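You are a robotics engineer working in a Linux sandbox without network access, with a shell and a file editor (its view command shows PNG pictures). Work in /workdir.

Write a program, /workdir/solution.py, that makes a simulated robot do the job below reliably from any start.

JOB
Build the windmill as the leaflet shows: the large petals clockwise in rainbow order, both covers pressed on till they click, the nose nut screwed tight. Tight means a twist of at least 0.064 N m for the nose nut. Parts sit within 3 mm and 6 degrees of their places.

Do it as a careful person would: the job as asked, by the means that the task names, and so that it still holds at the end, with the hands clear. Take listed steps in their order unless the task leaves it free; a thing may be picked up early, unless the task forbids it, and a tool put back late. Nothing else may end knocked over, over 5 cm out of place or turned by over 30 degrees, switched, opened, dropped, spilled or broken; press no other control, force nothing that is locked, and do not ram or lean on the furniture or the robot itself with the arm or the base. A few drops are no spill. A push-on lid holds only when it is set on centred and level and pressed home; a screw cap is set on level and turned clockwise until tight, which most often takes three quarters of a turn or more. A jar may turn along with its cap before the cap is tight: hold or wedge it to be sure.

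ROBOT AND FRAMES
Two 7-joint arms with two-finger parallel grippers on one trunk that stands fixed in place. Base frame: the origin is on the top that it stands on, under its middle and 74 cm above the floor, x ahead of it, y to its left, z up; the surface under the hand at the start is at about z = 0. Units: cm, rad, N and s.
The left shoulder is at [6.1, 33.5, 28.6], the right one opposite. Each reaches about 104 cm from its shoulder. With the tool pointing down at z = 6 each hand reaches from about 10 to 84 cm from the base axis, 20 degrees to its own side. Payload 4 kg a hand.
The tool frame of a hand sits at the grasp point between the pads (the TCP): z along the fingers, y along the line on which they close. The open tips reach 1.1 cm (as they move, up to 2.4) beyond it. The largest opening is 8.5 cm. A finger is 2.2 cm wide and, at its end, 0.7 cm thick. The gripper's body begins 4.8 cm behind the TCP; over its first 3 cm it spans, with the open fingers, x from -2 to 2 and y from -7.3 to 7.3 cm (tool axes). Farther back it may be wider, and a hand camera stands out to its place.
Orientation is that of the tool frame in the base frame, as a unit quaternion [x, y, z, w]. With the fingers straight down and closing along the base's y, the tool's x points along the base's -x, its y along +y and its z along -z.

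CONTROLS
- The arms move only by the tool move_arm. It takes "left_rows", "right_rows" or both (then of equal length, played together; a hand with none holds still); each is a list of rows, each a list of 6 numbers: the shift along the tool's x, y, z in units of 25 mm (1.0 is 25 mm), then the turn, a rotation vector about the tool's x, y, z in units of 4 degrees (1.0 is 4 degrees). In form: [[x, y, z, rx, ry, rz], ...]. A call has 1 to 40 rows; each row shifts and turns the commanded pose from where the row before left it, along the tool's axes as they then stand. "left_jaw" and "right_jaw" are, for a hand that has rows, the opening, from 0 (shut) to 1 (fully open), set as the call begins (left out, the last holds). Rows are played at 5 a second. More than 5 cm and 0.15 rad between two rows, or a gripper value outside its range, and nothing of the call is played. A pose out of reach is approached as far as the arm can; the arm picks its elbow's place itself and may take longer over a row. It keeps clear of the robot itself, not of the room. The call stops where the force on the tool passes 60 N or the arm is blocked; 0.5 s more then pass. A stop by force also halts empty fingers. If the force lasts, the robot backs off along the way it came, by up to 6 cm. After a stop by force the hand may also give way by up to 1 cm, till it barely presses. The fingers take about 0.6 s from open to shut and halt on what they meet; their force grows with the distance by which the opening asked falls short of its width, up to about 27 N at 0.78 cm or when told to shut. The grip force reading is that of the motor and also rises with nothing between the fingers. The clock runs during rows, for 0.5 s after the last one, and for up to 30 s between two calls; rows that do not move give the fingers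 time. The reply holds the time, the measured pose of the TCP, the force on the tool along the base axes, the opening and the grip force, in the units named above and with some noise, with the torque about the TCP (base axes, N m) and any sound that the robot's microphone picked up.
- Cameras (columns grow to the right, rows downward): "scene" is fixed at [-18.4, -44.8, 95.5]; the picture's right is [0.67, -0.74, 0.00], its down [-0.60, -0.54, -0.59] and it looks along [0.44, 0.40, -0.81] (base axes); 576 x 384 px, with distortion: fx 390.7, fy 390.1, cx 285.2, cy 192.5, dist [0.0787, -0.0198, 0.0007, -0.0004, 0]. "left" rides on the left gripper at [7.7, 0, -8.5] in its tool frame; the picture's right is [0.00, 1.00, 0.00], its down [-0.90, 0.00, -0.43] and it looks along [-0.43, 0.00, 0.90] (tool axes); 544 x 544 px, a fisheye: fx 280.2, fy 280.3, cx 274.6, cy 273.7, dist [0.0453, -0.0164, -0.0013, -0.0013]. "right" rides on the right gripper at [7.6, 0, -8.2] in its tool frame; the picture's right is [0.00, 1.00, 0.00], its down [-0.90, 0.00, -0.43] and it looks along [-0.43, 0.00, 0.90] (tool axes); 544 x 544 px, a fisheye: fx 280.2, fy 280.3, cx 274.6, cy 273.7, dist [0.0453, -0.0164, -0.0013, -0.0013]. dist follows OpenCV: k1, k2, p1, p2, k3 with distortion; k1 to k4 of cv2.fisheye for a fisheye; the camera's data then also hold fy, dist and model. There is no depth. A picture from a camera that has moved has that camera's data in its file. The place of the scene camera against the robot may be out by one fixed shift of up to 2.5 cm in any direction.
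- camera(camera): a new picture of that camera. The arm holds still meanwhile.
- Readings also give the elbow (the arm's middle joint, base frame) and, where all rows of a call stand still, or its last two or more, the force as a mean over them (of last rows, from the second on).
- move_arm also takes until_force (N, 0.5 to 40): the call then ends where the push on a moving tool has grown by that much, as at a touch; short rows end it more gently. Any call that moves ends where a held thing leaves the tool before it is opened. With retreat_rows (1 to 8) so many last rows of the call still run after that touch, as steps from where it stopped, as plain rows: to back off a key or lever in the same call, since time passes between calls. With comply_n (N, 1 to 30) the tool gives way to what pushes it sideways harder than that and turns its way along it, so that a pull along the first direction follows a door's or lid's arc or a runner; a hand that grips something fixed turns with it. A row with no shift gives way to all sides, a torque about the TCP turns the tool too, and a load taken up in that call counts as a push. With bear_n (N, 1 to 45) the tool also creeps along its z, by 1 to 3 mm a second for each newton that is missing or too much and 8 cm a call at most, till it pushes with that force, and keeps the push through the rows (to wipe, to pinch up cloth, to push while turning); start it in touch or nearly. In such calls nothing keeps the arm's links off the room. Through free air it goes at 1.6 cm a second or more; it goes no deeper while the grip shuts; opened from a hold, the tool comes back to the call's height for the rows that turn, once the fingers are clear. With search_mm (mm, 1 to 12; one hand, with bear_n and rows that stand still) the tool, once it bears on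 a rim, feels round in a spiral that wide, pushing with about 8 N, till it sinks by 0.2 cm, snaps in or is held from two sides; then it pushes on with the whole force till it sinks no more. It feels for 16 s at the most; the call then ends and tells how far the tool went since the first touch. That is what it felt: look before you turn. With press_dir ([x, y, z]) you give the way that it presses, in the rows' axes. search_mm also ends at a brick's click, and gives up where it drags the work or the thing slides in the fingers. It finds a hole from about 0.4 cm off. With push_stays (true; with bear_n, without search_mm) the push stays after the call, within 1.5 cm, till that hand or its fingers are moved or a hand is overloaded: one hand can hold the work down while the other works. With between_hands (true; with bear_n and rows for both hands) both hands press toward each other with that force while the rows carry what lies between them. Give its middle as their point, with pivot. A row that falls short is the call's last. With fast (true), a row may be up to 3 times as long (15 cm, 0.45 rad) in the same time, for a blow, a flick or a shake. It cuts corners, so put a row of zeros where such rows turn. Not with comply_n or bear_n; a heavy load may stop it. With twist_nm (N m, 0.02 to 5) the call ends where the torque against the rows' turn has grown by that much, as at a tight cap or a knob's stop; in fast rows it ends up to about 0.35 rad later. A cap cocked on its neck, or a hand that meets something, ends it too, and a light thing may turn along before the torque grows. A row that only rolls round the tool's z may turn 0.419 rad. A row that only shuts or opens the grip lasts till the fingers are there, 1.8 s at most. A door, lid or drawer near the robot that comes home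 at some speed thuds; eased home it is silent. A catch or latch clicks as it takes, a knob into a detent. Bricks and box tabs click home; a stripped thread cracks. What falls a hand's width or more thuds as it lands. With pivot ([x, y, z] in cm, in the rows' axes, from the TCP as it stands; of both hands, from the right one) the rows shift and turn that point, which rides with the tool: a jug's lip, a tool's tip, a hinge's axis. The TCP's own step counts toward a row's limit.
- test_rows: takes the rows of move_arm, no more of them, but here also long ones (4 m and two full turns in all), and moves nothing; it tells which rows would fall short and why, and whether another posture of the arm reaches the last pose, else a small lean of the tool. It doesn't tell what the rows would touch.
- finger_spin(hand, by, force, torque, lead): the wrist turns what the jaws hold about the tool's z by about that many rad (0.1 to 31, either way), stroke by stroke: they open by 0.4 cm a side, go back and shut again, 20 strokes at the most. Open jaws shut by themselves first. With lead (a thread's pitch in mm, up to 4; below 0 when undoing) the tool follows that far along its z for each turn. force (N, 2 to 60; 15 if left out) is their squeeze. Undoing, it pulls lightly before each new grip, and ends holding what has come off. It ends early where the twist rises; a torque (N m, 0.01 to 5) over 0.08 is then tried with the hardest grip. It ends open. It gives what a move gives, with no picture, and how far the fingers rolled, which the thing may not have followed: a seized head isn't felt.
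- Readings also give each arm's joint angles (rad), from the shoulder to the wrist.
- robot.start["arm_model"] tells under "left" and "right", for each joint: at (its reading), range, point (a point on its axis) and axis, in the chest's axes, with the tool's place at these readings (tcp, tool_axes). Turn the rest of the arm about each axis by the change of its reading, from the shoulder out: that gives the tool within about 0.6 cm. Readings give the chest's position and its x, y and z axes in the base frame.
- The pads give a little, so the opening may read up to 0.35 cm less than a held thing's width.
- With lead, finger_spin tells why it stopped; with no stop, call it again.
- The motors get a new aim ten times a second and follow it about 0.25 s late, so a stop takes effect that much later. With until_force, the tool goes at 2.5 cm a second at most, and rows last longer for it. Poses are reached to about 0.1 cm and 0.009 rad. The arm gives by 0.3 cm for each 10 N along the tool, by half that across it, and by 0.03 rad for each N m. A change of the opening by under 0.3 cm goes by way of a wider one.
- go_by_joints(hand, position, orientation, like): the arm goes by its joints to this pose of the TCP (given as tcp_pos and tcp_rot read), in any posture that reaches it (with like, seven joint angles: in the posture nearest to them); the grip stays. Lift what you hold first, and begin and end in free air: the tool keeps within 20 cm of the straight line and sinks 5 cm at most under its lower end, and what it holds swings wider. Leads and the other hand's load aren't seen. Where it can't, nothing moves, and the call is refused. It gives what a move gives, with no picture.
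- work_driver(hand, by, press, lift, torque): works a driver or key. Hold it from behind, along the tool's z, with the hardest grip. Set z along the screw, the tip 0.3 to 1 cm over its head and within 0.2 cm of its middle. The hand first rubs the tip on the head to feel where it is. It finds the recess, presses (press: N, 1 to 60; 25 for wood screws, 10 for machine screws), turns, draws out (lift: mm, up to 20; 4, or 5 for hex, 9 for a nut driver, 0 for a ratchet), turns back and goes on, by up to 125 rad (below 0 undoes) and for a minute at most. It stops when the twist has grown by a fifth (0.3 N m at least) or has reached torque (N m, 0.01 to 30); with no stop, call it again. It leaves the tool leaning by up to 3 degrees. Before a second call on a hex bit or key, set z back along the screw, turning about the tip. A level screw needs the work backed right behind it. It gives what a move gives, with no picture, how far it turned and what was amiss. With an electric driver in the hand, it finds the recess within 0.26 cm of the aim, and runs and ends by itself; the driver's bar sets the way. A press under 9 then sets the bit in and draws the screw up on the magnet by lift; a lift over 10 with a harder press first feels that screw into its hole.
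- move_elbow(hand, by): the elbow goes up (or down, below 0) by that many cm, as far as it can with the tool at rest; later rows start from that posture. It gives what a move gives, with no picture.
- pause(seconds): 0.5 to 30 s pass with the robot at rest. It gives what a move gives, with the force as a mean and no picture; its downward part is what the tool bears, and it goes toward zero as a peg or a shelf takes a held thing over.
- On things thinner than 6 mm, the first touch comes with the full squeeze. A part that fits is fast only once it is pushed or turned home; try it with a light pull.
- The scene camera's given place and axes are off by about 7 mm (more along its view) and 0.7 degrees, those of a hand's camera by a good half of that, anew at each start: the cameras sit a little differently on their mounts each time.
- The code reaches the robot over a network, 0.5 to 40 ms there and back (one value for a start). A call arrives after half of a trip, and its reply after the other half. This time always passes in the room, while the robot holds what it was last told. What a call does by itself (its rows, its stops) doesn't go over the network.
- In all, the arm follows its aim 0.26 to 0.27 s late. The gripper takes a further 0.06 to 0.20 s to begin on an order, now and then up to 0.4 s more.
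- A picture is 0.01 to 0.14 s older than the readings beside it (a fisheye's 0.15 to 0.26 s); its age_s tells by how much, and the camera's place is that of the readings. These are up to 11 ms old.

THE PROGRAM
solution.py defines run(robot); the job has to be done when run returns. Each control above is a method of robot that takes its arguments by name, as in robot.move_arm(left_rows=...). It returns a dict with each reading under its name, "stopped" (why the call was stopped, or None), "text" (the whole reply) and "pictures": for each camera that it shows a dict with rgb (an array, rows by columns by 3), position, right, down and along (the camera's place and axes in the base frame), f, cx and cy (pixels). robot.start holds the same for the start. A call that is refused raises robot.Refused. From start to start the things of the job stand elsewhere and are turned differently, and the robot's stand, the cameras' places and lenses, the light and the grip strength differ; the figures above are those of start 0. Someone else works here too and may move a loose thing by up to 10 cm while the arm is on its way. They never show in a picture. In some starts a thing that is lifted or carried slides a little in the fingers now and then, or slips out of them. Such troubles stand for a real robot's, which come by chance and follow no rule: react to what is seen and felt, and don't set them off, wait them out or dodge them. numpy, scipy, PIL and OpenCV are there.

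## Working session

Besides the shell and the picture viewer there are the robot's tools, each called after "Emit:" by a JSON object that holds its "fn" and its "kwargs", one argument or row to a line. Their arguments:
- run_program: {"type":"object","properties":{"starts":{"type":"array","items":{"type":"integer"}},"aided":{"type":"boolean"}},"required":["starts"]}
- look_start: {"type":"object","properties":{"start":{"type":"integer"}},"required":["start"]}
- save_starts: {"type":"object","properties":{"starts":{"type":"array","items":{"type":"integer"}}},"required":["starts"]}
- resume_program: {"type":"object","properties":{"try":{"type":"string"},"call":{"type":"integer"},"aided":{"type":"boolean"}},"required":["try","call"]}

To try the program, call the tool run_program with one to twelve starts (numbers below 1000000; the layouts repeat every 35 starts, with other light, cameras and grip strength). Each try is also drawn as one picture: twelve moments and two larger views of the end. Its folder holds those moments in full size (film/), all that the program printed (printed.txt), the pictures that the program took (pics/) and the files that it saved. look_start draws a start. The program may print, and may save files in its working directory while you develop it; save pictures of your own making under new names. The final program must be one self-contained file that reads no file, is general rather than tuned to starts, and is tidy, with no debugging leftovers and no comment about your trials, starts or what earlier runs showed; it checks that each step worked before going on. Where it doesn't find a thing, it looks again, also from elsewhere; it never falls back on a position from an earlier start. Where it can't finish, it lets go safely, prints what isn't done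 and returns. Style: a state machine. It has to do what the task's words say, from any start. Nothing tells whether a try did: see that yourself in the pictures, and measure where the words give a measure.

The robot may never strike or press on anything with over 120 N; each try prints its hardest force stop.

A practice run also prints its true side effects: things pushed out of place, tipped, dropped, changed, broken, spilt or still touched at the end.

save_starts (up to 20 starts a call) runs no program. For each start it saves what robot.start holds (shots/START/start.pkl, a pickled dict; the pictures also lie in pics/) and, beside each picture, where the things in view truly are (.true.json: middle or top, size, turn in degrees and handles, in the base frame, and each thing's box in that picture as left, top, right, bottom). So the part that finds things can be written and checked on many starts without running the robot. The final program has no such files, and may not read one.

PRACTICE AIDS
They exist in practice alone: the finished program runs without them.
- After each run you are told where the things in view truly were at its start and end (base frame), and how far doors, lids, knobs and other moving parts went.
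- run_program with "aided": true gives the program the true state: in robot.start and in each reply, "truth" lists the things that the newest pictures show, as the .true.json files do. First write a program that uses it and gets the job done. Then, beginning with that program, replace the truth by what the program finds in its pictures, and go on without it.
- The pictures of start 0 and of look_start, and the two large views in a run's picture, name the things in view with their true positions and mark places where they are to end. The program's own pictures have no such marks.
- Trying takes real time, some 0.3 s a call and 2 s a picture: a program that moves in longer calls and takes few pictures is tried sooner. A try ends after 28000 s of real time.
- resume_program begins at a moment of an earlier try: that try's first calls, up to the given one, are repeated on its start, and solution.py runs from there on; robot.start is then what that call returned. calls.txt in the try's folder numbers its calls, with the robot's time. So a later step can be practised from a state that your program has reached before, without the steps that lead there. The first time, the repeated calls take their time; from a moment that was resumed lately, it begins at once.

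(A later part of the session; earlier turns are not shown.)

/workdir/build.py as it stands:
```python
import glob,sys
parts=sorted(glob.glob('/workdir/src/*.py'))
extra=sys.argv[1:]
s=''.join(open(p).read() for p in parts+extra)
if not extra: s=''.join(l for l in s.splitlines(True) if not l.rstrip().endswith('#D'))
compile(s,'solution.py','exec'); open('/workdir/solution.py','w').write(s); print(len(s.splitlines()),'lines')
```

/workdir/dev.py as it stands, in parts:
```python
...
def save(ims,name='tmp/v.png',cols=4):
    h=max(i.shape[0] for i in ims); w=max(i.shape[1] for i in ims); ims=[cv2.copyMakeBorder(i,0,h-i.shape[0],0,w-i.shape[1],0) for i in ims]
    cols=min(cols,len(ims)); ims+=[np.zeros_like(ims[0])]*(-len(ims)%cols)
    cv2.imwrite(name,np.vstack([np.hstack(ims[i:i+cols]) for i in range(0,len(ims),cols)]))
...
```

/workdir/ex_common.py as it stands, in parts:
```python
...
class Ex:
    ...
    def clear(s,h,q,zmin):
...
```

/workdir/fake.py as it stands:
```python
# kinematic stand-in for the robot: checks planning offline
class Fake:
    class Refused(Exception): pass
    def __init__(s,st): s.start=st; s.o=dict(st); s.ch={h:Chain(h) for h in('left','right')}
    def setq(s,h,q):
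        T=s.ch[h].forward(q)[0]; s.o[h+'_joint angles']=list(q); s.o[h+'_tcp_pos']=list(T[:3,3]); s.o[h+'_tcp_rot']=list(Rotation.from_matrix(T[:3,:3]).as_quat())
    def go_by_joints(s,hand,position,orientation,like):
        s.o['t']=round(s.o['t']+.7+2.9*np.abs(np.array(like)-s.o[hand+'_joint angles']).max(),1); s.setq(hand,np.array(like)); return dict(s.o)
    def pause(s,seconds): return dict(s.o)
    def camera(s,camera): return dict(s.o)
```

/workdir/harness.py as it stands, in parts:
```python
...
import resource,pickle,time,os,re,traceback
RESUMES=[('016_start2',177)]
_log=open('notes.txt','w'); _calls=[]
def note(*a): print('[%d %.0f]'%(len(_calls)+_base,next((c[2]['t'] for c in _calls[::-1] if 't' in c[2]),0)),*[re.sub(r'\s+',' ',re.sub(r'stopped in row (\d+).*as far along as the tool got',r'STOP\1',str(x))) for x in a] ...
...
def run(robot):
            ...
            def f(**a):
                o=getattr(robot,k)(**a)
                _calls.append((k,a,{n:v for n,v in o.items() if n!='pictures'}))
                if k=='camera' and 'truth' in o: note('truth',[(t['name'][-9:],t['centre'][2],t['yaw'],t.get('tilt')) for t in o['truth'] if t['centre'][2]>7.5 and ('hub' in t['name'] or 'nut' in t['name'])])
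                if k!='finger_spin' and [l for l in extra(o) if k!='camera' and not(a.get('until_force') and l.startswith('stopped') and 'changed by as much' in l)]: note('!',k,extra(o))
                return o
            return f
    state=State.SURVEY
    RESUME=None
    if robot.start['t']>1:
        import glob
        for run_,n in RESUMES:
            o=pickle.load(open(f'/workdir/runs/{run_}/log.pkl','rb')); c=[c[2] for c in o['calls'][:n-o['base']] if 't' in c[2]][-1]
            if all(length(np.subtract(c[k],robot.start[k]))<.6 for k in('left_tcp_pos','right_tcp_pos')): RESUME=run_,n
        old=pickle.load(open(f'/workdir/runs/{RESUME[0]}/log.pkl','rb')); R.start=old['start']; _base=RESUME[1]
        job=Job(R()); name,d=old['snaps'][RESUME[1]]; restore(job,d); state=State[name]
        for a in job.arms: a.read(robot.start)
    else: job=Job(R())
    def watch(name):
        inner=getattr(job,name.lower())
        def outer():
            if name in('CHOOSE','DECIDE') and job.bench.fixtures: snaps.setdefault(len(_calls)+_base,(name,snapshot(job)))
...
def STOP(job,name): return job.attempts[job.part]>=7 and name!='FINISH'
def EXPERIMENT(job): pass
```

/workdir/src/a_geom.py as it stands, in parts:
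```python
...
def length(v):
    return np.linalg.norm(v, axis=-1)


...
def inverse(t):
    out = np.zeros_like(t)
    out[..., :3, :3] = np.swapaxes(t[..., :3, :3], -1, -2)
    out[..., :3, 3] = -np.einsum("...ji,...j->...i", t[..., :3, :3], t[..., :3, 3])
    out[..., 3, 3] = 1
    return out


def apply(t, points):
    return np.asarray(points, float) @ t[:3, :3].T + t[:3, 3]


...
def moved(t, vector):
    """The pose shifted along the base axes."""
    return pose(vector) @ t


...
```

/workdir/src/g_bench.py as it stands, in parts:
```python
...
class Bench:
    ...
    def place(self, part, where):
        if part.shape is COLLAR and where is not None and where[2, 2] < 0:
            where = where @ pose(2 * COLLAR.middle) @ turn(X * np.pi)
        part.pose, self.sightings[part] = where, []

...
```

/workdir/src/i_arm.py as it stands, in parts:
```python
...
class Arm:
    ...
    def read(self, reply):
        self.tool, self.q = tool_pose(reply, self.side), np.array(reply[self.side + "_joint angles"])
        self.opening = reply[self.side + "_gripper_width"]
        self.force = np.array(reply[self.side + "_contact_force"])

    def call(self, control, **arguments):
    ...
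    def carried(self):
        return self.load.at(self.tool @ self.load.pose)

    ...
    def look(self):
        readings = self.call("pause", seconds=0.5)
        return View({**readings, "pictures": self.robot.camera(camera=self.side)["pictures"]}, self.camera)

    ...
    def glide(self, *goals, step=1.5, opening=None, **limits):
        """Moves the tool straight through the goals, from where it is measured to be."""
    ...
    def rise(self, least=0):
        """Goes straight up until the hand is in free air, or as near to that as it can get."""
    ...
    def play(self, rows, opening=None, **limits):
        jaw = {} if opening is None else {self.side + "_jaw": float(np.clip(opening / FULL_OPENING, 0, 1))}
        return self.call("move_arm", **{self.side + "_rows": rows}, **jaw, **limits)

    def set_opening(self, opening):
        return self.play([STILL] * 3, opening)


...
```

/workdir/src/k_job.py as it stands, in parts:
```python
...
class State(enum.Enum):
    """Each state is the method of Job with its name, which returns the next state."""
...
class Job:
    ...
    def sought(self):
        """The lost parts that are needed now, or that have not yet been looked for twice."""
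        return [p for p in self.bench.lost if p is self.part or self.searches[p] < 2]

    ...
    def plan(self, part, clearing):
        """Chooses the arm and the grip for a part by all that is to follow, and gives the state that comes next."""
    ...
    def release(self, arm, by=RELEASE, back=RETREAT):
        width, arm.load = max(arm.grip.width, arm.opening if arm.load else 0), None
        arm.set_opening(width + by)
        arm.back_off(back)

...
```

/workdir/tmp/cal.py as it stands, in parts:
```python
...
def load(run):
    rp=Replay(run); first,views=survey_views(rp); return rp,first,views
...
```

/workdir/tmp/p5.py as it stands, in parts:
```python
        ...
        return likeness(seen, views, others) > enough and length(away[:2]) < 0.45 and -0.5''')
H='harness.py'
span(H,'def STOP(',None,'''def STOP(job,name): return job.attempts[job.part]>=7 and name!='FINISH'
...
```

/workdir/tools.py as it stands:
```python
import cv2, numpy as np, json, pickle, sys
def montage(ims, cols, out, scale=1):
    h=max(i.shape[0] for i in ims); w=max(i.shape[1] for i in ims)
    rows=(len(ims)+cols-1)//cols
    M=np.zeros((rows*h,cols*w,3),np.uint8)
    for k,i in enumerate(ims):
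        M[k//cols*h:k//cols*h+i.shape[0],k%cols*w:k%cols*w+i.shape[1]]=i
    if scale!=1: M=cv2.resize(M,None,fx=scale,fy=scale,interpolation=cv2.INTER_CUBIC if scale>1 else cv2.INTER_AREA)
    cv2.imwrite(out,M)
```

```bash
cd /workdir && cat > tmp/t22.py <<'E'
import glob,pickle,re
for d in sorted(glob.glob('runs/01[4-9]*')+glob.glob('runs/02*')):
    try: log=pickle.load(open(d+'/log.pkl','rb'))
    except Exception: continue
    base=log['base']; plan=''
    for l in open(d+'/notes.txt'):
        if 'PLAN' in l: plan=re.sub(r'cost \S+','',l.split('PLAN')[1].strip())
        m=re.match(r'\[(\d+) \d+\] shut (\S+) of 0.2',l)
        if m and 'small' in plan:
            n=int(m[1]); c=log['calls'][n-1-base]; side='left' if 'left_jaw' in c[1] else 'right'
            ws=[]
            for c in log['calls'][n-1-base:n+25-base]:
                if ws and side+'_jaw' in c[1]: break
                if 't' in c[2]: ws.append(c[2][side+'_gripper_width'])
            print(d[5:],n,plan[:64],log['calls'][n-1-base][2][side+'_grasp_force'],' '.join('%.2f'%w for w in ws[:12]))
E
python3 tmp/t22.py; cat src/c_kit.py
```

```text
014_start0 165 small petal 1 clearing left  w 0.2 dir [ 0.09 0.87 -0.48] [ 42.  19.8 0.18 0.18 0.18 0.18 0.18 0.18 0.18 0.18
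014_start0 473 small petal 1  left  w 0.2 dir [ 0.52 0.75 -0.41] [ 32. -48. 1.] 20.5 0.17 0.17 0.17 0.17 0.17 0.17 0.17 0.17 0.17 0.17 0.17 0.17
014_start0 529 small petal 2  right  w 0.2 dir [ 0.52 0.75 -0.41] [ 54. -16. 1. 20.7 0.17 0.17 0.17 0.17 0.17 0.17 0.17 0.17 0.17 0.17 0.17 0.17
014_start0 580 small petal 3  right  w 0.2 dir [ 0.09 0.87 -0.48] [ 59. -32. 1. 19.5 0.19 0.19 0.19 0.19 0.19 0.19 0.19 0.19 0.19 0.19 0.19 0.19
014_start1 144 small petal 1 clearing left  w 0.2 dir [-0.54 0.74 -0.41] [25. - 25.5 0.13 0.13 0.13 0.13 0.13 0.13 0.13
014_start1 463 small petal 1  left  w 0.2 dir [ 0.09 0.87 -0.48] [26. 22. 1.] 25.2 0.18 0.18 0.45 0.02 0.02 0.02 0.02 0.02 0.02 0.02 0.02 0.02
014_start1 572 small petal 2  right  w 0.2 dir [ 0.52 0.75 -0.41] [ 50. -53. 1. 25.1 0.16 0.16 0.16 0.16 0.16 0.16 0.16 0.16 0.16 0.16 0.16 0.16
014_start1 621 small petal 3  left  w 0.2 dir [ 0.52 0.75 -0.41] [ 61. -27. 1.] 25.8 0.14 0.14 0.14 0.14 0.14 0.14 0.14 0.14 0.14 0.14 0.14 0.14
014_start4 529 small petal 1  right  w 0.2 dir [ 0.09 0.87 -0.48] [ 44. -22. 1. 21.6 0.17 0.17 0.17 0.17 0.17 0.17 0.17 0.17 0.17 0.17 0.17 0.17
014_start4 585 small petal 2  right  w 0.2 dir [ 0.76 0.57 -0.31] [53. 8. 1.] 21.5 0.18 0.18 0.18 0.18 0.18 0.18 0.18 0.18 0.18 0.18 0.18 0.18
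014_start4 638 small petal 3  left  w 0.2 dir [ 0.09 0.87 -0.48] [59. 0. 1.] 20.8 0.14 0.14 0.14 0.14 0.14 0.14 0.14 0.14 0.14 0.14 0.14 0.14
014_start8 172 small petal 1 clearing right  w 0.2 dir [ 0.52 0.75 -0.41] [28.  19.1 0.17 0.17 0.17 0.17 0.17 0.17 0.17 0.17 0.17
014_start8 497 small petal 1  left  w 0.2 dir [ 0.09 0.87 -0.48] [26. 37. 1.] 18.2 0.16 0.16 0.16 0.16 0.16 0.16 0.16 0.16 0.16 0.16 0.16 0.16
014_start8 548 small petal 2  right  w 0.2 dir [ 0.89 0.41 -0.22] [44. 5. 2.] 18.8 0.16 0.22 0.22 0.22 0.22 0.22 0.22 0.22 0.22 0.22 0.22 0.22
014_start8 606 small petal 3  right  w 0.2 dir [ 0.09 0.87 -0.48] [ 52. -44. 1. 18.2 0.16 0.16 0.16 0.16 0.16 0.16 0.16 0.16 0.16 0.16 0.16 0.16
015_start13 207 small petal 1 clearing left  w 0.2 dir [ 0.09 0.87 -0.48] [22. 3 28.1 0.15 0.15 0.15 0.15 0.15 0.15 0.15 0.15 0.15 0.15
015_start13 235 small petal 2 clearing left  w 0.2 dir [ 0.09 0.87 -0.48] [32. 1 28.6 0.18 0.18 0.18 0.18 0.18 0.18 0.18 0.18 0.18
015_start15 171 small petal 1 clearing left  w 0.2 dir [ 0.09 0.87 -0.48] [32. 6 24.4 0.16 0.16 0.16 0.16 0.16 0.16 0.16 0.16
015_start15 197 small petal 2 clearing left  w 0.2 dir [-0.34 0.83 -0.45] [41. 1 24.1 0.14 0.14 0.14 0.14 0.14 0.14 0.14 0.14 0.14
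015_start15 508 small petal 1  left  w 0.2 dir [ 0.09 0.87 -0.48] [ 32. -22. 1.] 24.5 0.14 0.14 0.14 0.14 0.14 0.14 0.14 0.14 0.14 0.14 0.14 0.14
015_start15 564 small petal 2  left  w 0.2 dir [-0.34 0.83 -0.45] [ 59. -22. 1.] 24.5 0.15 0.15 0.15 0.15 0.15 0.15 0.15 0.15 0.15 0.15 0.15 0.15
015_start15 616 small petal 3  right  w 0.2 dir [-0.54 0.74 -0.41] [25. 4. 1.] 24.8 0.17 0.17 0.17 0.17 0.17 0.17 0.17 0.17 0.17 0.17 0.17 0.17
015_start3 150 small petal 2 clearing right  w 0.2 dir [ 0.09 0.87 -0.48] [38.  22.1 0.16 0.16 0.16 0.16 0.16 0.16 0.16
015_start5 149 small petal 2 clearing right  w 0.2 dir [ 0.09 0.87 -0.48] [45.  18.5 0.17 0.17 0.17 0.17 0.17 0.17 0.17
015_start5 635 small petal 1  right  w 0.2 dir [ 0.09 0.87 -0.48] [ 38. -33. 1. 17.9 0.16 0.16 0.16 0.16 0.16 0.16 0.16 0.16 0.16 0.16 0.16 0.16
015_start5 694 small petal 2  right  w 0.2 dir [ 0.09 0.87 -0.48] [ 59. -12. 1. 18.9 0.14 0.14 0.14 0.14 0.14 0.14 0.14 0.14 0.14 0.14 0.14 0.14
015_start5 748 small petal 3  right  w 0.2 dir [ 0.09 0.87 -0.48] [ 20. -19. 1. 18.3 0.15 0.15 0.15 0.15 0.15 0.15 0.15 0.15 0.15 0.15 0.15 0.15
015_start7 168 small petal 2 clearing right  w 0.2 dir [ 0.76 0.57 -0.31] [ 20. 24.1 0.16 0.16 0.16 0.16 0.16 0.16 0.16 0.16
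015_start7 562 small petal 2  left  w 0.2 dir [ 0.09 0.87 -0.48] [ 20. -43. 1.] 24.7 0.16 0.16 0.16 0.16 0.16 0.16 0.16 0.16 0.16 0.16 0.16 0.16
015_start7 615 small petal 3  left  w 0.2 dir [ 0.52 0.75 -0.41] [ 44. -39. 1.] 24.0 0.15 0.15 0.15 0.15 0.15 0.15 0.15 0.15 0.15 0.15 0.15 0.15
016_start10 90 small petal 1 clearing right  w 0.2 dir [ 0.09 0.87 -0.48] [ 35. 13.5 0.18 0.18 0.18 0.18 0.18 0.18 0.18
016_start10 115 small petal 2 clearing right  w 0.2 dir [-0.34 0.83 -0.45] [ 24. 12.9 0.16 0.16 0.16 0.16 0.16 0.16 0.16 0.16
016_start10 450 small petal 1  right  w 0.2 dir [ 0.09 0.87 -0.48] [ 35. -42. 1. 13.6 0.16 0.16 0.16 0.16 0.16 0.16 0.16 0.16 0.16 0.16 0.16 0.16
016_start10 504 small petal 2  right  w 0.2 dir [ 0.09 0.87 -0.48] [ 17. -48. 1. 13.2 0.16 0.16 0.16 0.16 0.16 0.16 0.16 0.16 0.16 0.16 0.16 0.16
016_start10 560 small petal 3  right  w 0.2 dir [ 0.09 0.87 -0.48] [ 17. -11. 2. 13.5 0.15 0.15 0.15 0.15 0.15 0.15 0.15 0.15 0.15 0.15 0.15 0.15
016_start13 137 small petal 1 clearing right  w 0.2 dir [-0.34 0.83 -0.45] [36.  28.4 0.16 0.16 0.16 0.16 0.16 0.16 0.16 0.16
016_start13 163 small petal 2 clearing left  w 0.2 dir [ 0.52 0.75 -0.41] [32. 1 28.1 0.15 0.15 0.15 0.15 0.15 0.15 0.15 0.15 0.15
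016_start13 191 small petal 3 clearing left  w 0.2 dir [ 0.52 0.75 -0.41] [22. 3 28.3 0.18 0.18 0.18 0.18 0.18 0.18 0.18 0.18
016_start13 556 small petal 1  right  w 0.2 dir [ 0.09 0.87 -0.48] [59. -8. 1.] 28.5 0.16 0.16 0.16 0.16 0.16 0.16 0.16 0.16 0.16 0.16 0.16 0.16
016_start13 607 small petal 2  left  w 0.2 dir [ 0.09 0.87 -0.48] [ 14. -17. 1.] 28.3 0.15 0.15 0.15 0.15 0.15 0.15 0.15 0.15 0.15 0.15 0.15 0.15
016_start13 667 small petal 3  left  w 0.2 dir [ 0.52 0.75 -0.41] [ 41. -26. 1.] 28.2 0.18 0.18 0.18 0.18 0.18 0.18 0.18 0.18 0.18 0.18 0.18 0.18
016_start2 113 small petal 1 clearing right  w 0.2 dir [ 0.09 0.87 -0.48] [ 36. 25.2 0.15 0.15 0.15 0.15 0.15 0.15 0.15 0.15
016_start2 664 small petal 1  right  w 0.2 dir [ 0.09 0.87 -0.48] [ 59. -37. 1. 25.3 0.16 0.16 0.16 0.16 0.16 0.16 0.16 0.16 0.16 0.16 0.16 0.16
016_start3 160 small petal 2 clearing left  w 0.2 dir [ 0.09 0.87 -0.48] [38. 9 21.4 0.16 0.16 0.16 0.16 0.16 0.16 0.16
016_start6 113 small petal 3 clearing left  w 0.2 dir [ 0.52 0.75 -0.41] [ 25.  17.2 0.20 0.20 0.20 0.20 0.20 0.20 0.20 0.20
016_start6 471 small petal 1  left  w 0.2 dir [-0.54 0.74 -0.41] [ 58. -32. 1.] 16.6 0.16 0.16 0.16 0.16 0.16 0.16 0.16 0.16 0.16 0.16 0.16 0.16
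016_start6 528 small petal 2  right  w 0.2 dir [ 0.09 0.87 -0.48] [ 54. -39. 1. 16.7 0.16 0.16 0.16 0.16 0.16 0.16 0.16 0.16 0.16 0.16 0.16 0.16
016_start6 582 small petal 3  right  w 0.2 dir [ 0.52 0.75 -0.41] [ 26. -30. 1. 16.8 0.15 0.15 0.15 0.15 0.15 0.15 0.15 0.15 0.15 0.15 0.15 0.15
016_start9 570 small petal 1  right  w 0.2 dir [ 0.52 0.75 -0.41] [ 44. -56. 1. 18.7 0.13 0.13 0.13 0.13 0.13 0.13 0.13 0.13 0.13 0.13 0.13 0.13
016_start9 621 small petal 2  right  w 0.2 dir [-0.62 0.69 -0.38] [ 63. -48. 1. 19.2 0.15 0.15 0.15 0.15 0.15 0.15 0.15
016_start9 646 small petal 2  right  w 0.2 dir [-0.34 0.83 -0.45] [ 59. -53. 1. 18.4 0.16 0.16 0.16 0.16 0.16 0.16 0.16 0.16 0.16 0.16 0.16 0.16
016_start9 808 small petal 3  right  w 0.2 dir [-0.54 0.74 -0.41] [ 59. -38. 1. 17.9 0.18 0.18 0.18 0.18 0.18 0.18 0.18 0.18 0.18 0.18 0.18 0.18
020_start11 531 small petal 2  right  w 0.2 dir [ 0.09 0.87 -0.48] [ 52. -45. 1. 29.8 0.15 0.15 0.15 0.15 0.15 0.15 0.15 0.15 0.15 0.15 0.15 0.15
020_start11 588 small petal 3  right  w 0.2 dir [ 0.09 0.87 -0.48] [ 63. -35. 2. 29.9 0.14 0.14 0.14 0.14 0.14 0.14 0.14 0.14 0.14 0.14 0.14 0.14
020_start12 91 small petal 1 clearing right  w 0.2 dir [ 0.76 0.57 -0.31] [ 34. 22.3 0.18 0.18 0.18 0.18 0.18 0.18 0.18
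020_start12 557 small petal 1  right  w 0.2 dir [ 0.76 0.57 -0.31] [ 23. -36. 1. 22.5 0.20 0.20 0.20 0.20 0.20 0.20 0.20 0.20 0.20 0.20 0.20 0.20
020_start12 610 small petal 2  left  w 0.2 dir [ 0.52 0.75 -0.41] [ 45. -35. 1.] 22.4 0.14 0.14 0.14 0.14 0.14 0.14 0.14 0.14 0.14 0.14 0.14 0.14
020_start12 665 small petal 3  right  w 0.2 dir [ 0.09 0.87 -0.48] [ 59. -27. 1. 22.4 0.17 0.17 0.17 0.17 0.17 0.17 0.17 0.17 0.17 0.17 0.17 0.17
020_start14 120 small petal 2 clearing right  w 0.2 dir [ 0.52 0.75 -0.41] [ 33. 21.1 0.15 0.15 0.15 0.15 0.15 0.15 0.15 0.15 0.15 0.15 0.15 0.15
020_start14 502 small petal 1  left  w 0.2 dir [-0.34 0.83 -0.45] [12. -1. 1.] 21.5 0.15 0.15 0.15 0.15 0.15 0.15 0.15 0.15 0.15 0.15 0.15 0.15
020_start14 556 small petal 2  right  w 0.2 dir [ 0.52 0.75 -0.41] [ 47. -34. 1. 21.5 0.15 0.15 0.15 0.15 0.15 0.15 0.15 0.15 0.15 0.15 0.15 0.15
020_start14 623 small petal 3  right  w 0.2 dir [ 0.09 0.87 -0.48] [ 60. -33. 2. 20.5 0.18 0.18 0.18 0.18 0.18 0.18 0.18 0.18 0.18 0.18 0.18 0.18
020_start16 536 small petal 1  left  w 0.2 dir [ 0.52 0.75 -0.41] [ 24. -10. 1.] 15.7 0.19 0.19 0.19 0.19 0.19 0.19 0.19 0.19 0.19 0.19 0.19 0.19
020_start16 593 small petal 2  left  w 0.2 dir [ 0.09 0.87 -0.48] [52. 12. 1.] 15.3 0.13 0.13 0.13 0.13 0.13 0.13 0.13 0.13 0.13 0.13 0.13 0.13
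020_start16 649 small petal 3  right  w 0.2 dir [ 0.09 0.87 -0.48] [67. 7. 2.] 15.8 0.13 0.13 0.13 0.13 0.13 0.13 0.13 0.13 0.13 0.13 0.13 0.13
020_start3 145 small petal 2 clearing left  w 0.2 dir [ 0.52 0.75 -0.41] [38. 9 22.5 0.16 0.16 0.16 0.16 0.16 0.16 0.16 0.16
020_start3 721 small petal 1  right  w 0.2 dir [ 0.09 0.87 -0.48] [ 50. -13. 2. 21.9 0.15 0.15 0.15 0.15 0.15 0.15 0.15 0.15 0.15 0.15 0.15 0.15
020_start3 774 small petal 2  left  w 0.2 dir [ 0.52 0.75 -0.41] [ 38. -14. 1.] 22.4 0.16 0.16 0.16 0.16 0.16 0.16 0.16 0.16 0.16 0.16 0.16 0.16
021_start17 171 small petal 1 clearing right  w 0.2 dir [-0.34 0.83 -0.45] [39.  17.6 0.15 0.15 0.15 0.15 0.15 0.15 0.15 0.15
021_start17 549 small petal 1  right  w 0.2 dir [ 0.09 0.87 -0.48] [ 41. -60. 1. 16.6 0.16 0.16 0.16 0.16 0.16 0.16 0.16 0.16 0.16 0.16 0.16 0.16
021_start17 655 small petal 3  right  w 0.2 dir [ 0.52 0.75 -0.41] [ 22. -46. 1. 17.8 0.18 0.18 0.18 0.18 0.18 0.18 0.18 0.18 0.18 0.18 0.18 0.18
021_start18 452 small petal 1  right  w 0.2 dir [ 0.09 0.87 -0.48] [ 52. -14. 1. 17.8 0.15 0.15 0.15 0.15 0.15 0.15 0.15 0.15 0.15 0.15 0.15 0.15
021_start18 504 small petal 2  right  w 0.2 dir [ 0.52 0.75 -0.41] [ 64. -13. 1. 18.0 0.15 0.01
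021_start18 529 small petal 2  right  w 0.2 dir [ 0.76 0.57 -0.31] [ 64. -13. 1. 18.2 0.19 0.19 0.19 0.19 0.15 0.15 0.15 0.15 0.15 0.15 0.15 0.15
021_start18 579 small petal 3  left  w 0.2 dir [-0.34 0.83 -0.45] [59. 9. 2.] 19.1 0.15 0.15 0.15 0.15 0.15 0.15 0.15 0.15 0.15 0.15 0.15 0.15
021_start19 109 small petal 2 clearing left  w 0.2 dir [ 0.76 0.57 -0.31] [ 38.  21.9 0.16 0.18 0.18 0.18 0.18 0.18 0.16
021_start19 136 small petal 3 clearing right  w 0.2 dir [ 0.09 0.87 -0.48] [42.  21.2 0.18 0.18 0.18 0.18 0.18 0.18 0.18 0.18
021_start19 505 small petal 1  right  w 0.2 dir [-0.54 0.74 -0.41] [ 55. -41. 1. 21.4 0.16 0.16 0.16 0.16 0.16 0.16 0.16 0.16 0.16 0.16 0.16 0.16
021_start19 560 small petal 2  right  w 0.2 dir [-0.34 0.83 -0.45] [ 59. -25. 1. 20.9 0.16 0.16 0.16 0.16 0.16 0.16 0.00 0.00 0.00 0.00 0.00 0.00
021_start2 83 small petal 1 clearing right  w 0.2 dir [ 0.09 0.87 -0.48] [ 36. 25.5 0.18 0.00
021_start2 106 small petal 1 clearing right  w 0.2 dir [-0.34 0.83 -0.45] [ 36. 25.5 0.17 0.17 0.17 0.17 0.00 0.00 0.00 0.00 0.00 0.00 0.00 0.00
021_start2 468 small petal 1  right  w 0.2 dir [ 0.52 0.75 -0.41] [ 51. -45. 1. 25.1 0.17 0.17 0.17 0.17 0.17 0.17 0.17 0.17 0.17 0.17 0.17 0.17
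021_start3 146 small petal 2 clearing left  w 0.2 dir [ 0.09 0.87 -0.48] [38. 9 22.4 0.15 0.15 0.15 0.15 0.15 0.15 0.15 0.15
021_start3 568 small petal 1  right  w 0.2 dir [ 0.09 0.87 -0.48] [ 50. -13. 2. 22.3 0.16 0.16 0.16 0.16 0.16 0.16 0.16 0.16 0.16 0.16 0.16 0.16
021_start3 621 small petal 2  left  w 0.2 dir [ 0.09 0.87 -0.48] [ 38. -14. 1.] 22.4 0.13 0.13 0.13 0.13 0.13 0.13 0.13 0.13 0.13 0.13 0.13 0.13
021_start3 679 small petal 3  left  w 0.2 dir [ 0.09 0.87 -0.48] [54. -3. 1.] 22.3 0.17 0.17 0.17 0.17 0.17 0.17 0.17 0.17 0.17 0.17 0.17 0.17


# ----------------------------------------------------------------------------------------------
# The kit, the things around it and the gripper
# ----------------------------------------------------------------------------------------------

BORE = 0.39
AXLE_TOP, AXLE_SHOULDER, AXLE_FOOT = 15.28, 14.24, 2.6
SOCKET_TOP, BOSS_TOP, SPIGOT_TOP = 1.98, 3.5, 4.05
PEG_LENGTH, HEAD_TOP, HEAD_LENGTH, HEAD_WIDTH = 1.71, 1.44, 1.56, 1.17
MOUTH = oblong((-0.645, 0.645), (-0.445, 0.445), 0)


def socket_poses(count, radius):
    return [turn(Z * 2 * np.pi * k / count) @ shift(radius, 0, SOCKET_TOP) for k in range(count)]


def hub_shape(radius, sockets):
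    solids = [drum((radius, 0), (radius, 0.3), n=48), drum((1.1, 0.3), (1.1, BOSS_TOP)),
              drum((0.6, BOSS_TOP), (0.6, SPIGOT_TOP), n=24)]
    solids += [apply(s, box((-0.93, 0.93), (-0.73, 0.73), (0.3 - SOCKET_TOP, 0))) for s in sockets]
    rims = [circle(BORE, SPIGOT_TOP, 16)] + [apply(s, MOUTH) for s in sockets]
    return Shape(solids, rims, sectors=len(sockets))


def cover_shape(radius):
    return Shape([drum((radius, 0), (radius, 0.3), n=48), drum((1.18, 0.3), (1.18, 1.5))], [circle(BORE, 1.5, 16)])


def petal_shape(root, span, height, pitch, widths, bulges, rests):
    """A head with a peg under it, and a pitched blade along x."""
    x = root + span * np.array([0, .05, .12, .2, .3, .42, .54, .66, .77, .86, .93, .975, 1])
    half = np.c_[x, np.r_[widths, 0], bulges]
    knots = np.r_[half, half[-2::-1] * [1, -1, 1]]
    run = np.r_[0, np.cumsum(length(np.diff(knots, axis=0)))]
    outline = CubicSpline(run, knots)(np.interp(np.arange(0, len(run) - 0.99, 1 / 3), np.arange(len(run)), run))
    head = box((-HEAD_LENGTH / 2, HEAD_LENGTH / 2), (-HEAD_WIDTH / 2, HEAD_WIDTH / 2), (0, HEAD_TOP))
    peg = np.r_[box((-0.6, 0.6), (-0.39, 0.39), (0.15 - PEG_LENGTH, 0)),
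                oblong((-0.48, 0.48), (-0.27, 0.27), -PEG_LENGTH)]
    return Shape([head, peg], blades=[apply(shift(z=height) @ turn(X * pitch), outline)], rests=rests)


def rack_shape(half, spacing):
    sockets = [shift(k * spacing, 0, 2.45) @ turn(Z * np.pi / 2) for k in (-1, 0, 1)]
    solids = [box((-half, half), (-1.38, 1.38), (0, 0.73))]
    solids += [apply(s, box((-1.135, 1.135), (-0.91, 0.91), (-1.72, 0))) for s in sockets]
    return Shape(solids, rims=[apply(s, MOUTH) for s in sockets], spacing=0.2)


LARGE_SOCKETS, SMALL_SOCKETS = socket_poses(6, 3.2), socket_poses(3, 2.3)
COLLAR = Shape([drum((0.9, 0), (0.9, 1.4))], [circle(BORE, 1.4, 16)])
LARGE_HUB, SMALL_HUB = hub_shape(4.4, LARGE_SOCKETS), hub_shape(3.5, SMALL_SOCKETS)
SOCKETS = {LARGE_HUB: LARGE_SOCKETS, SMALL_HUB: SMALL_SOCKETS}
COVERS = LARGE_COVER, SMALL_COVER = cover_shape(4.0), cover_shape(3.1)
NUT = Shape([drum((1.3, 0), (1.3, 1.03)), drum((1.17, 1.03), (1.17, 1.69), (1.06, 1.8))])
LARGE_PETAL = petal_shape(
    0.786, 9.095, 0.866, 0.493, [.56, .66, 1.115, 1.756, 2.494, 3.246, 3.75, 3.884, 3.553, 2.861, 1.96, 1.047],
    [-.07, -.083, -.077, -.045, .016, .091, .145, .158, .121, .051, -.02, -.083, -.115],
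    [(12, -37), (5, 152), (-23, 90), (-25, -115)])
SMALL_PETAL = petal_shape(
    0.65, 5.06, 0.8, -0.5, [.32, .515, .66, 1.008, 1.462, 1.895, 2.218, 2.31, 2.118, 1.715, 1.175, .62],
    [-.03, -.05, -.013, -.014, .016, .065, .08, .086, .07, .054, .007, -.02, -.022],
    [(-13, 81), (-15, 147), (-19, -90), (0, -168), (0, -132)])

AXLE = Shape([drum((0.35, AXLE_FOOT), (0.35, AXLE_SHOULDER), n=16),
              drum((0.25, AXLE_SHOULDER), (0.25, AXLE_TOP), n=16)])
BLOCK = Shape([box((-1.2, 2.3), (-1.2, 1.2), (2.4, AXLE_FOOT))], spacing=0.1)
CRADLE = Shape([
    box((-2.6, 17), (-3.47, 3.47), (0, 0.58)), box((-2.18, 3.39), (-2.2, 2.2), (0.58, 2.39)),
    box((-1.2, 2.3), (-1.2, 1.2), (0.58, AXLE_FOOT)),
    apply(shift(z=1.65) @ turn(Y * np.pi / 2), drum((0.5, 2.3), (0.5, 25), (0.1, 27.3), n=16)),
    box((12, 14.5), (0.64, 1.74), (0.58, 2.1)), box((12, 14.5), (-1.74, -0.64), (0.58, 2.1))], spacing=0.25)
LARGE_RACK, SMALL_RACK = rack_shape(10.08, 8.5), rack_shape(7.5, 6.0)
LEAFLET = Shape([np.r_[oblong((-9.65, 9.65), (-21, 21), 0), oblong((-0.1, 0.1), (-21, 21), 26.5)]], spacing=0.7)
ROTOR = Shape([drum((4.4, 4.0), (4.4, 4.7)), drum((13.3, 4.7), (13.3, 9.0)), drum((8.2, 9.0), (8.2, AXLE_TOP))],
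              spacing=0.4)
MAST = Shape([drum((5.1, 0), (5.1, 5.5), n=16), box((-12, 7), (-3.4, 3.4), (5.5, 9.5)),
              apply(shift(-2), drum((2.2, 9.5), (2.2, 30), n=12))], spacing=1)
PLINTH = Shape([drum((4.8, 0), (4.8, 24), n=16)], spacing=1)

FULL_OPENING = 8.5


def finger_reach(opening):
    """How far the fingertips reach beyond the TCP."""
    return math.sqrt(5.75 ** 2 - (opening / 2 - 0.57) ** 2) - 3.33


def link(half_width, *joints):
    """A flat link around joints given as (y, z, radius)."""
    a = np.arange(8) * np.pi / 4
    return np.array([[x, y + r * np.cos(t), z + r * np.sin(t)]
                     for x in (-half_width, half_width) for y, z, r in joints for t in a])


@lru_cache(maxsize=32)
def _gripper(opening):
    y, tip = opening / 2, finger_reach(opening)
    knuckle, heel = np.array([y + 0.75, tip - 4.45]), np.array([y + 2.55, tip - 5.1])
    root = np.array([1.32, -7.75])
    crank = 0.8 * (1 - opening / FULL_OPENING) - 0.12
    driver = np.array([3.06 + 3.17 * math.cos(crank), -8.35 + 3.17 * math.sin(crank)])
    finger = [box((-1.1, 1.1), (y, y + 0.7), (tip - 3.75, tip)),
              np.r_[box((-0.8, 0.8), (y + 0.7, y + 1.3), (tip - 3.75, tip - 1.0)),
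                    oblong((-0.8, 0.8), (y + 0.7, y + 1.0), tip - 0.55)],
              link(1.1, (*knuckle, 0.6), (*heel, 0.5)),
              np.r_[link(1.5, (*knuckle, 0.6)), link(1.95, (*(0.7 * knuckle + 0.3 * root), 0.55), (*root, 0.6))],
              link(1.35, (*heel, 0.55), (*driver, 0.6)), link(0.7, (3.06, -8.35, 0.6), (*driver, 0.6))]
    body = [np.r_[oblong((-1.5, 1.5), (-2.1, 2.1), -4.8), oblong((-1.5, 1.5), (-3.8, 3.8), -8),
                  circle(3.75, -10.2, 16)],
            drum((3.75, -15), (3.75, -10.2), n=16), box((-5.3, -2.8), (-2.1, 2.1), (-11.7, -8.2))]
    behind = [apply(shift(7.9, 0, -9.7) @ turn(-Y * rad(25.5)), box((-1.3, 1.3), (-1.5, 1.5), (-1.2, 1.3))),
              np.r_[box((3.4, 3.6), (-0.6, 0.6), (-12.8, -11.6)), box((6.8, 7), (-0.6, 0.6), (-11, -9.8))],
              box((3.5, 7.6), (-4.6, 4.6), (-17, -13.8)), drum((4.4, -24), (4.4, -15), n=12)]
    seen = finger + [s * [1, -1, 1] for s in finger] + body
    return Shape(seen, spacing=0.3), Shape(seen + behind, spacing=9)


def gripper_in_view(opening):
    return _gripper(round(min(max(opening, 0), FULL_OPENING), 1))[0]


def gripper_bulk(opening):
    return _gripper(round(min(max(opening, 0), FULL_OPENING), 1))[1]
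```

```bash
cd /workdir && cp harness.py tmp/harness_base.py && python3 - <<'E'
s=open('harness.py').read()
s=s.replace("RESUMES=[('016_start2',177)]","RESUMES=[('021_start19',567)]")
s=s.replace("def EXPERIMENT(job): pass","""def EXPERIMENT(job):
    a=job.arms[1]; b=job.arms[0]
    def shot(tag):
        r=a.call('pause',seconds=1); v=job.robot.camera(camera='right'); note(tag,a.opening,a.force,a.heard,[(t['name'],t['centre']) for t in v.get('truth',[]) if 'small petal' in t['name']])
    shot('start')
    a.set_opening(1); shot('open1')
    a.set_opening(8.5); shot('open8')
    a.play([[0,0,0,0,0,0],[0,1.5,0,0,0,0],[0]*6,[0,-1.5,0,0,0,0],[0]*6]*2,fast=True); shot('shake')
    a.set_opening(0); shot('shut')
    a.set_opening(4); shot('open')
    job.run=lambda s:None""")
open('harness.py','w').write(s)
E
python3 build.py harness.py
```

```text
2694 lines
```

Emit:
{"fn": "resume_program", "kwargs": {
  "try": "021_start19",
  "call": 567,
  "aided": true
}}

```text
start 19: the program crashed; ended at 1042 s after 0 calls; force stops 0; side effects: mill petal small is still touched; picture: runs/022_start19/film.png
truly, at the start (base frame, cm): axle collar middle [33.5, -2.2, 0.7], turned 97.0 degrees; large hub middle [29.2, 30.9, 2.0], turned -155.0 degrees; large petal middle [23.9, -13.6, 1.2], turned 174.0 degrees; large petal middle [26.7, -41.2, 1.2], turned -113.0 degrees; large petal middle [39.1, -38.7, 1.2], turned -64.0 degrees; large petal middle [25.2, 19.5, 1.2], turned -179.0 degrees; large petal middle [6.7, -18.7, 1.2], turned -104.0 degrees; large petal middle [15.0, 6.5, 1.2], turned 108.0 degrees; small hub middle [12.9, -45.1, 2.0], turned -167.0 degrees; small petal middle [42.0, -7.0, 1.4], turned -149.0 degrees; small petal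 middle [37.7, -24.6, 1.4], turned 36.0 degrees; small petal middle [55.0, -41.2, 1.4], turned -75.0 degrees; large hub cover middle [41.9, 15.7, 0.8], turned 57.0 degrees; small hub cover middle [47.3, -56.7, 0.8], turned -22.0 degrees; nose nut middle [22.9, -27.3, 0.9], turned 70.0 degrees; windmill stick middle [47.1, -13.0, 8.0], turned -90.0 degrees
truly, at the end (base frame, cm): axle collar middle [34.0, -13.0, 3.3], turned 139.0 degrees; large hub middle [34.0, -13.0, 6.0], turned -150.0 degrees; large petal middle [40.7, -17.0, 6.4], turned -30.0 degrees; large petal middle [33.9, -20.9, 6.4], turned -90.0 degrees; large petal middle [27.2, -16.9, 6.4], turned -150.0 degrees; large petal middle [27.3, -9.0, 6.4], turned 150.0 degrees; large petal middle [34.1, -5.2, 6.4], turned 90.0 degrees; large petal middle [40.9, -9.2, 6.4], turned 30.0 degrees; small hub middle [34.0, -13.0, 11.1], turned -149.0 degrees; small petal middle [35.1, -51.9, 1.4], turned -120.0 degrees; small petal middle [56.5, -31.8, 13.0], turned 178.0 degrees; small petal middle [38.2, -15.3, 11.1], turned -29.0 degrees; large hub cover middle [34.0, -13.0, 8.3], turned 39.0 degrees; small hub cover middle [47.3, -56.7, 0.8], turned -22.0 degrees; nose nut middle [22.9, -27.3, 0.9], turned 70.0 degrees; windmill stick middle [47.1, -13.0, 8.0], turned -90.0 degrees
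Traceback (most recent call last):
  File "solution.py", line 2654, in run
    old=pickle.load(open(f'/workdir/runs/{RESUME[0]}/log.pkl','rb')); R.start=old['start']; _base=RESUME[1]
                                          ~~~~~~^^^
TypeError: 'NoneType' object is not subscriptable
```

```bash
cd /workdir && sed -n 563,571p runs/021_start19/calls.txt | cut -c1-200; grep -c refused runs/021_start19/notes.txt
```

```text
563 1026.7 s pause
564 1026.8 s camera
565 1034.5 s go_by_joints
566 1036.9 s move_arm
567 1039.6 s go_by_joints
568 1041.4 s go_by_joints
569 1044.2 s go_by_joints
570 1045.2 s pause
571 1045.3 s camera
0
```

```bash
cd /workdir && for f in harness.py tmp/harness_base.py; do sed -i "s/            if all(length(np.subtract(c\[k\],robot.start\[k\]))<.6/            if len(RESUMES)==1 or all(length(np.subtract(c[k],robot.start[k]))<.6/" $f; done; grep -n "len(RESUMES)" harness.py | cut -c1-100; python3 build.py harness.py
```

```text
46:            if len(RESUMES)==1 or all(length(np.subtract(c[k],robot.start[k]))<.6 for k in('left_
2694 lines
```

Emit:
{"fn": "resume_program", "kwargs": {
  "try": "021_start19",
  "call": 567,
  "aided": true
}}

```text
start 19: the program ran to its end; ended at 1061 s after 17 calls; force stops 0; side effects: none; picture: runs/023_start19/film.png
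truly, at the start (base frame, cm): axle collar middle [33.5, -2.2, 0.7], turned 97.0 degrees; large hub middle [29.2, 30.9, 2.0], turned -155.0 degrees; large petal middle [23.9, -13.6, 1.2], turned 174.0 degrees; large petal middle [26.7, -41.2, 1.2], turned -113.0 degrees; large petal middle [39.1, -38.7, 1.2], turned -64.0 degrees; large petal middle [25.2, 19.5, 1.2], turned -179.0 degrees; large petal middle [6.7, -18.7, 1.2], turned -104.0 degrees; large petal middle [15.0, 6.5, 1.2], turned 108.0 degrees; small hub middle [12.9, -45.1, 2.0], turned -167.0 degrees; small petal middle [42.0, -7.0, 1.4], turned -149.0 degrees; small petal middle [37.7, -24.6, 1.4], turned 36.0 degrees; small petal middle [55.0, -41.2, 1.4], turned -75.0 degrees; large hub cover middle [41.9, 15.7, 0.8], turned 57.0 degrees; small hub cover middle [47.3, -56.7, 0.8], turned -22.0 degrees; nose nut middle [22.9, -27.3, 0.9], turned 70.0 degrees; windmill stick middle [47.1, -13.0, 8.0], turned -90.0 degrees
truly, at the end (base frame, cm): axle collar middle [34.0, -13.0, 3.3], turned 139.0 degrees; large hub middle [34.0, -13.0, 6.0], turned -150.0 degrees; large petal middle [40.7, -17.0, 6.4], turned -30.0 degrees; large petal middle [33.9, -20.9, 6.4], turned -90.0 degrees; large petal middle [27.2, -16.9, 6.4], turned -150.0 degrees; large petal middle [27.3, -9.0, 6.4], turned 150.0 degrees; large petal middle [34.1, -5.2, 6.4], turned 90.0 degrees; large petal middle [40.9, -9.2, 6.4], turned 30.0 degrees; small hub middle [34.0, -13.0, 11.1], turned -149.0 degrees; small petal middle [35.1, -51.9, 1.4], turned -120.0 degrees; small petal middle [67.3, -22.2, 1.1], turned 55.0 degrees; small petal middle [38.2, -15.3, 11.1], turned -29.0 degrees; large hub cover middle [34.0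, -13.0, 8.3], turned 39.0 degrees; small hub cover middle [47.3, -56.7, 0.8], turned -22.0 degrees; nose nut middle [22.9, -27.3, 0.9], turned 70.0 degrees; windmill stick middle [47.1, -13.0, 8.0], turned -90.0 degrees
```

```bash
cd /workdir && cat runs/023_start19/notes.txt | grep -v truth | cut -c1-250; python3 - <<'E'
exec(open('dev.py').read())
fs=sorted(glob.glob('runs/023_start19/pics/*right.png'),key=lambda f:int(f.split('/')[-1].split('_')[0]))[-6:]
save([cv2.imread(f)[150:480,100:440] for f in fs],cols=3)
E
```

```text
[569 1044] start 0.15 [-0.2 1.4 -0.7]  [('small petal', [35.1, -51.9, 1.4]), ('small petal', [56.5, -31.8, 13.0]), ('small petal', [38.2, -15.3, 11.1])]
[572 1047] open1 1.0 [ 0.7 0.5 -0.4]  [('small petal', [35.1, -51.9, 1.4]), ('small petal', [56.2, -31.7, 12.2]), ('small petal', [38.2, -15.3, 11.1])]
[573 1049] ! move_arm ['heard: thud, thud']
[575 1050] open8 8.51 [-0.4 -0.6 0.1] thud, thud [('small petal', [35.1, -51.9, 1.4]), ('small petal', [67.3, -22.2, 1.1]), ('small petal', [38.2, -15.3, 11.1])]
[578 1054] shake 8.51 [0.4 0.3 0.4] thud, thud [('small petal', [35.1, -51.9, 1.4]), ('small petal', [67.3, -22.2, 1.1]), ('small petal', [38.2, -15.3, 11.1])]
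[581 1058] shut 0.0 [-1. 0.3 -0.9] thud, thud [('small petal', [35.1, -51.9, 1.4]), ('small petal', [67.3, -22.2, 1.1]), ('small petal', [38.2, -15.3, 11.1])]
[584 1061] open 4.0 [-0.4 0.7 0.1] thud, thud [('small petal', [35.1, -51.9, 1.4]), ('small petal', [67.3, -22.2, 1.1]), ('small petal', [38.2, -15.3, 11.1])]
[584 1061] real 0 cpu 1 MB 134
```

View /workdir/tmp/v.png

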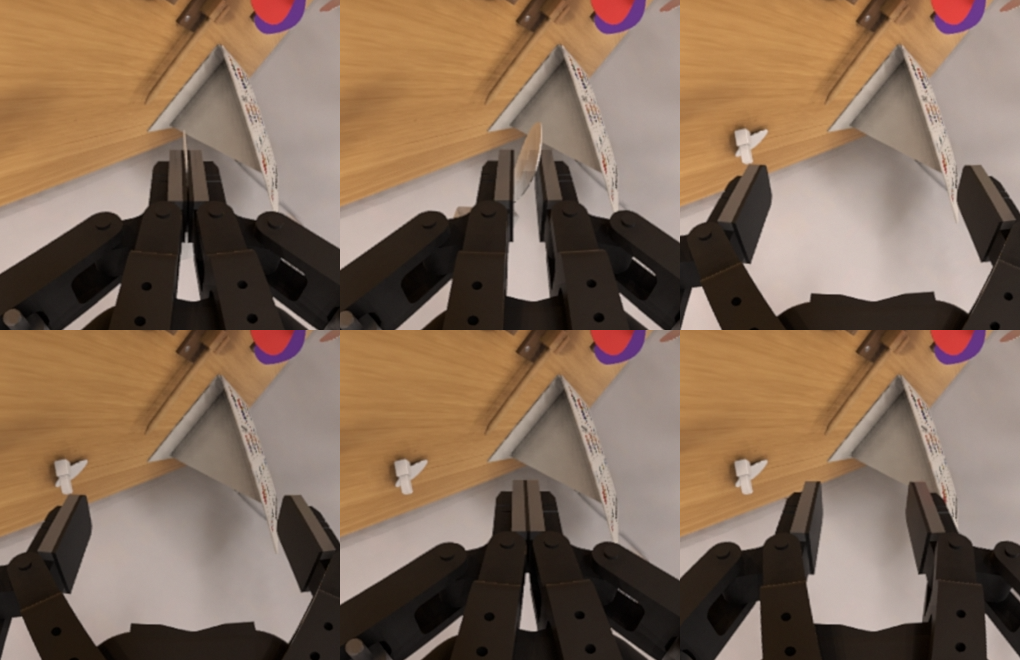

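```bash
cd /workdir && python3 - <<'E'
s=open('tmp/harness_base.py').read()
s=s.replace("RESUMES=[('016_start2',177)]","RESUMES=[('021_start2',71)]")
s=s.replace("def EXPERIMENT(job): pass","""def EXPERIMENT(job):
    part=next(p for p in job.bench.parts if p.name=='small petal 1'); n=[0]
    def choose():
        job.part=part; job.attempts.clear(); job.failed_grips.clear()
        if n[0]>=120: return None
        if job.sought(): return State.SEARCH
        return job.plan(part,clearing=True)
    def decide():
        arm=job.arm; low=job.low; load=arm.load
        def where():
            t=min((t for t in _calls[-1][2]['truth'] if t['name']=='small petal'),key=lambda t:length(np.subtract(t['centre'],arm.tool[:3,3])))
            return np.r_[apply(inverse(arm.tool),np.array(t['centre'])),t['tilt']]
        for k in range(12):
            arm.glide(moved(low,0.05*Z)); arm.load=None; arm.set_opening(1.05)
            n[0]+=1; gentle=n[0]%2
            r=arm.set_opening(0.02 if gentle else 0); arm.load=load; a=where(); w=arm.opening
            try:
                arm.glide(moved(low,2*Z),until_force=15); arm.glide(moved(low,9*Z),moved(low,9*Z+8*X),moved(low,9*Z)); arm.call('pause',seconds=1)
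            finally: note('cycle',n[0],'gentle' if gentle else 'full',w,r[arm.side+'_grasp_force'],arm.opening,(where()-a).round(1))
        arm.glide(moved(low,0.05*Z)); job.bench.place(part,arm.carried.pose); job.release(arm); job.look(arm); arm.rise()
        return State.CHOOSE
    inner=job.take
    def take(arm,place,held):
        inner(arm,place,held); job.low=arm.tool
    job.choose,job.decide,job.take=choose,decide,take""")
open('harness.py','w').write(s)
E
python3 build.py harness.py
```

```text
2708 lines
```

Emit:
{"fn": "resume_program", "kwargs": {
  "try": "021_start2",
  "call": 71,
  "aided": true
}}

```text
start 2: the program ran to its end; ended at 1988 s after 1008 calls; force stops 0; side effects: none; picture: runs/024_start2/film.png
truly, at the start (base frame, cm): axle collar middle [29.9, 22.9, 0.7], turned -13.0 degrees; large hub middle [20.6, 29.6, 2.0], turned 165.0 degrees; large petal middle [23.3, -6.0, 1.2], turned -83.0 degrees; large petal middle [16.5, -61.2, 1.2], turned 9.0 degrees; large petal middle [41.9, -36.6, 2.9], turned -90.0 degrees; large petal middle [45.2, 2.6, 1.4], turned 54.0 degrees; large petal middle [33.4, -36.6, 2.9], turned -90.0 degrees; large petal middle [40.9, 22.6, 1.2], turned 108.0 degrees; small hub middle [45.0, -57.5, 2.0], turned 34.0 degrees; small petal middle [68.1, -27.2, 1.4], turned -4.0 degrees; small petal middle [36.3, -22.8, 1.4], turned -157.0 degrees; small petal middle [58.7, -22.9, 1.4], turned -17.0 degrees; large hub cover middle [43.3, 37.0, 0.8], turned -155.0 degrees; small hub cover middle [25.7, -49.3, 0.8], turned -168.0 degrees; nose nut middle [15.0, -14.5, 0.9], turned 37.0 degrees; leaflet middle [64.4, 12.5, 13.3], turned -92.0 degrees
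truly, at the end (base frame, cm): axle collar middle [34.0, -13.0, 3.3], turned 55.0 degrees; large hub middle [20.6, 29.6, 2.0], turned 165.0 degrees; large petal middle [23.3, -6.0, 1.2], turned -83.0 degrees; large petal middle [16.5, -61.2, 1.2], turned 9.0 degrees; large petal middle [41.9, -36.6, 2.9], turned -90.0 degrees; large petal middle [45.2, 2.6, 1.4], turned 54.0 degrees; large petal middle [33.4, -36.6, 2.9], turned -90.0 degrees; large petal middle [40.9, 22.6, 1.2], turned 108.0 degrees; small hub middle [45.0, -57.5, 2.0], turned 34.0 degrees; small petal middle [68.1, -27.2, 1.4], turned -4.0 degrees; small petal middle [35.9, -28.7, 1.6], turned -161.0 degrees; small petal middle [58.7, -22.9, 1.4], turned -17.0 degrees; large hub cover middle [43.3, 37.0, 0.8], turned -155.0 degrees; small hub cover middle [25.7, -49.3, 0.8], turned -168.0 degrees; nose nut middle [15.0, -14.5, 0.9], turned 37.0 degrees; windmill stick middle [47.1, -13.0, 8.0], turned -90.0 degrees
small petal 1: something is no longer where it was
small petal 1: it has slipped out of the fingers
small petal 1: it has slipped out of the fingers
```

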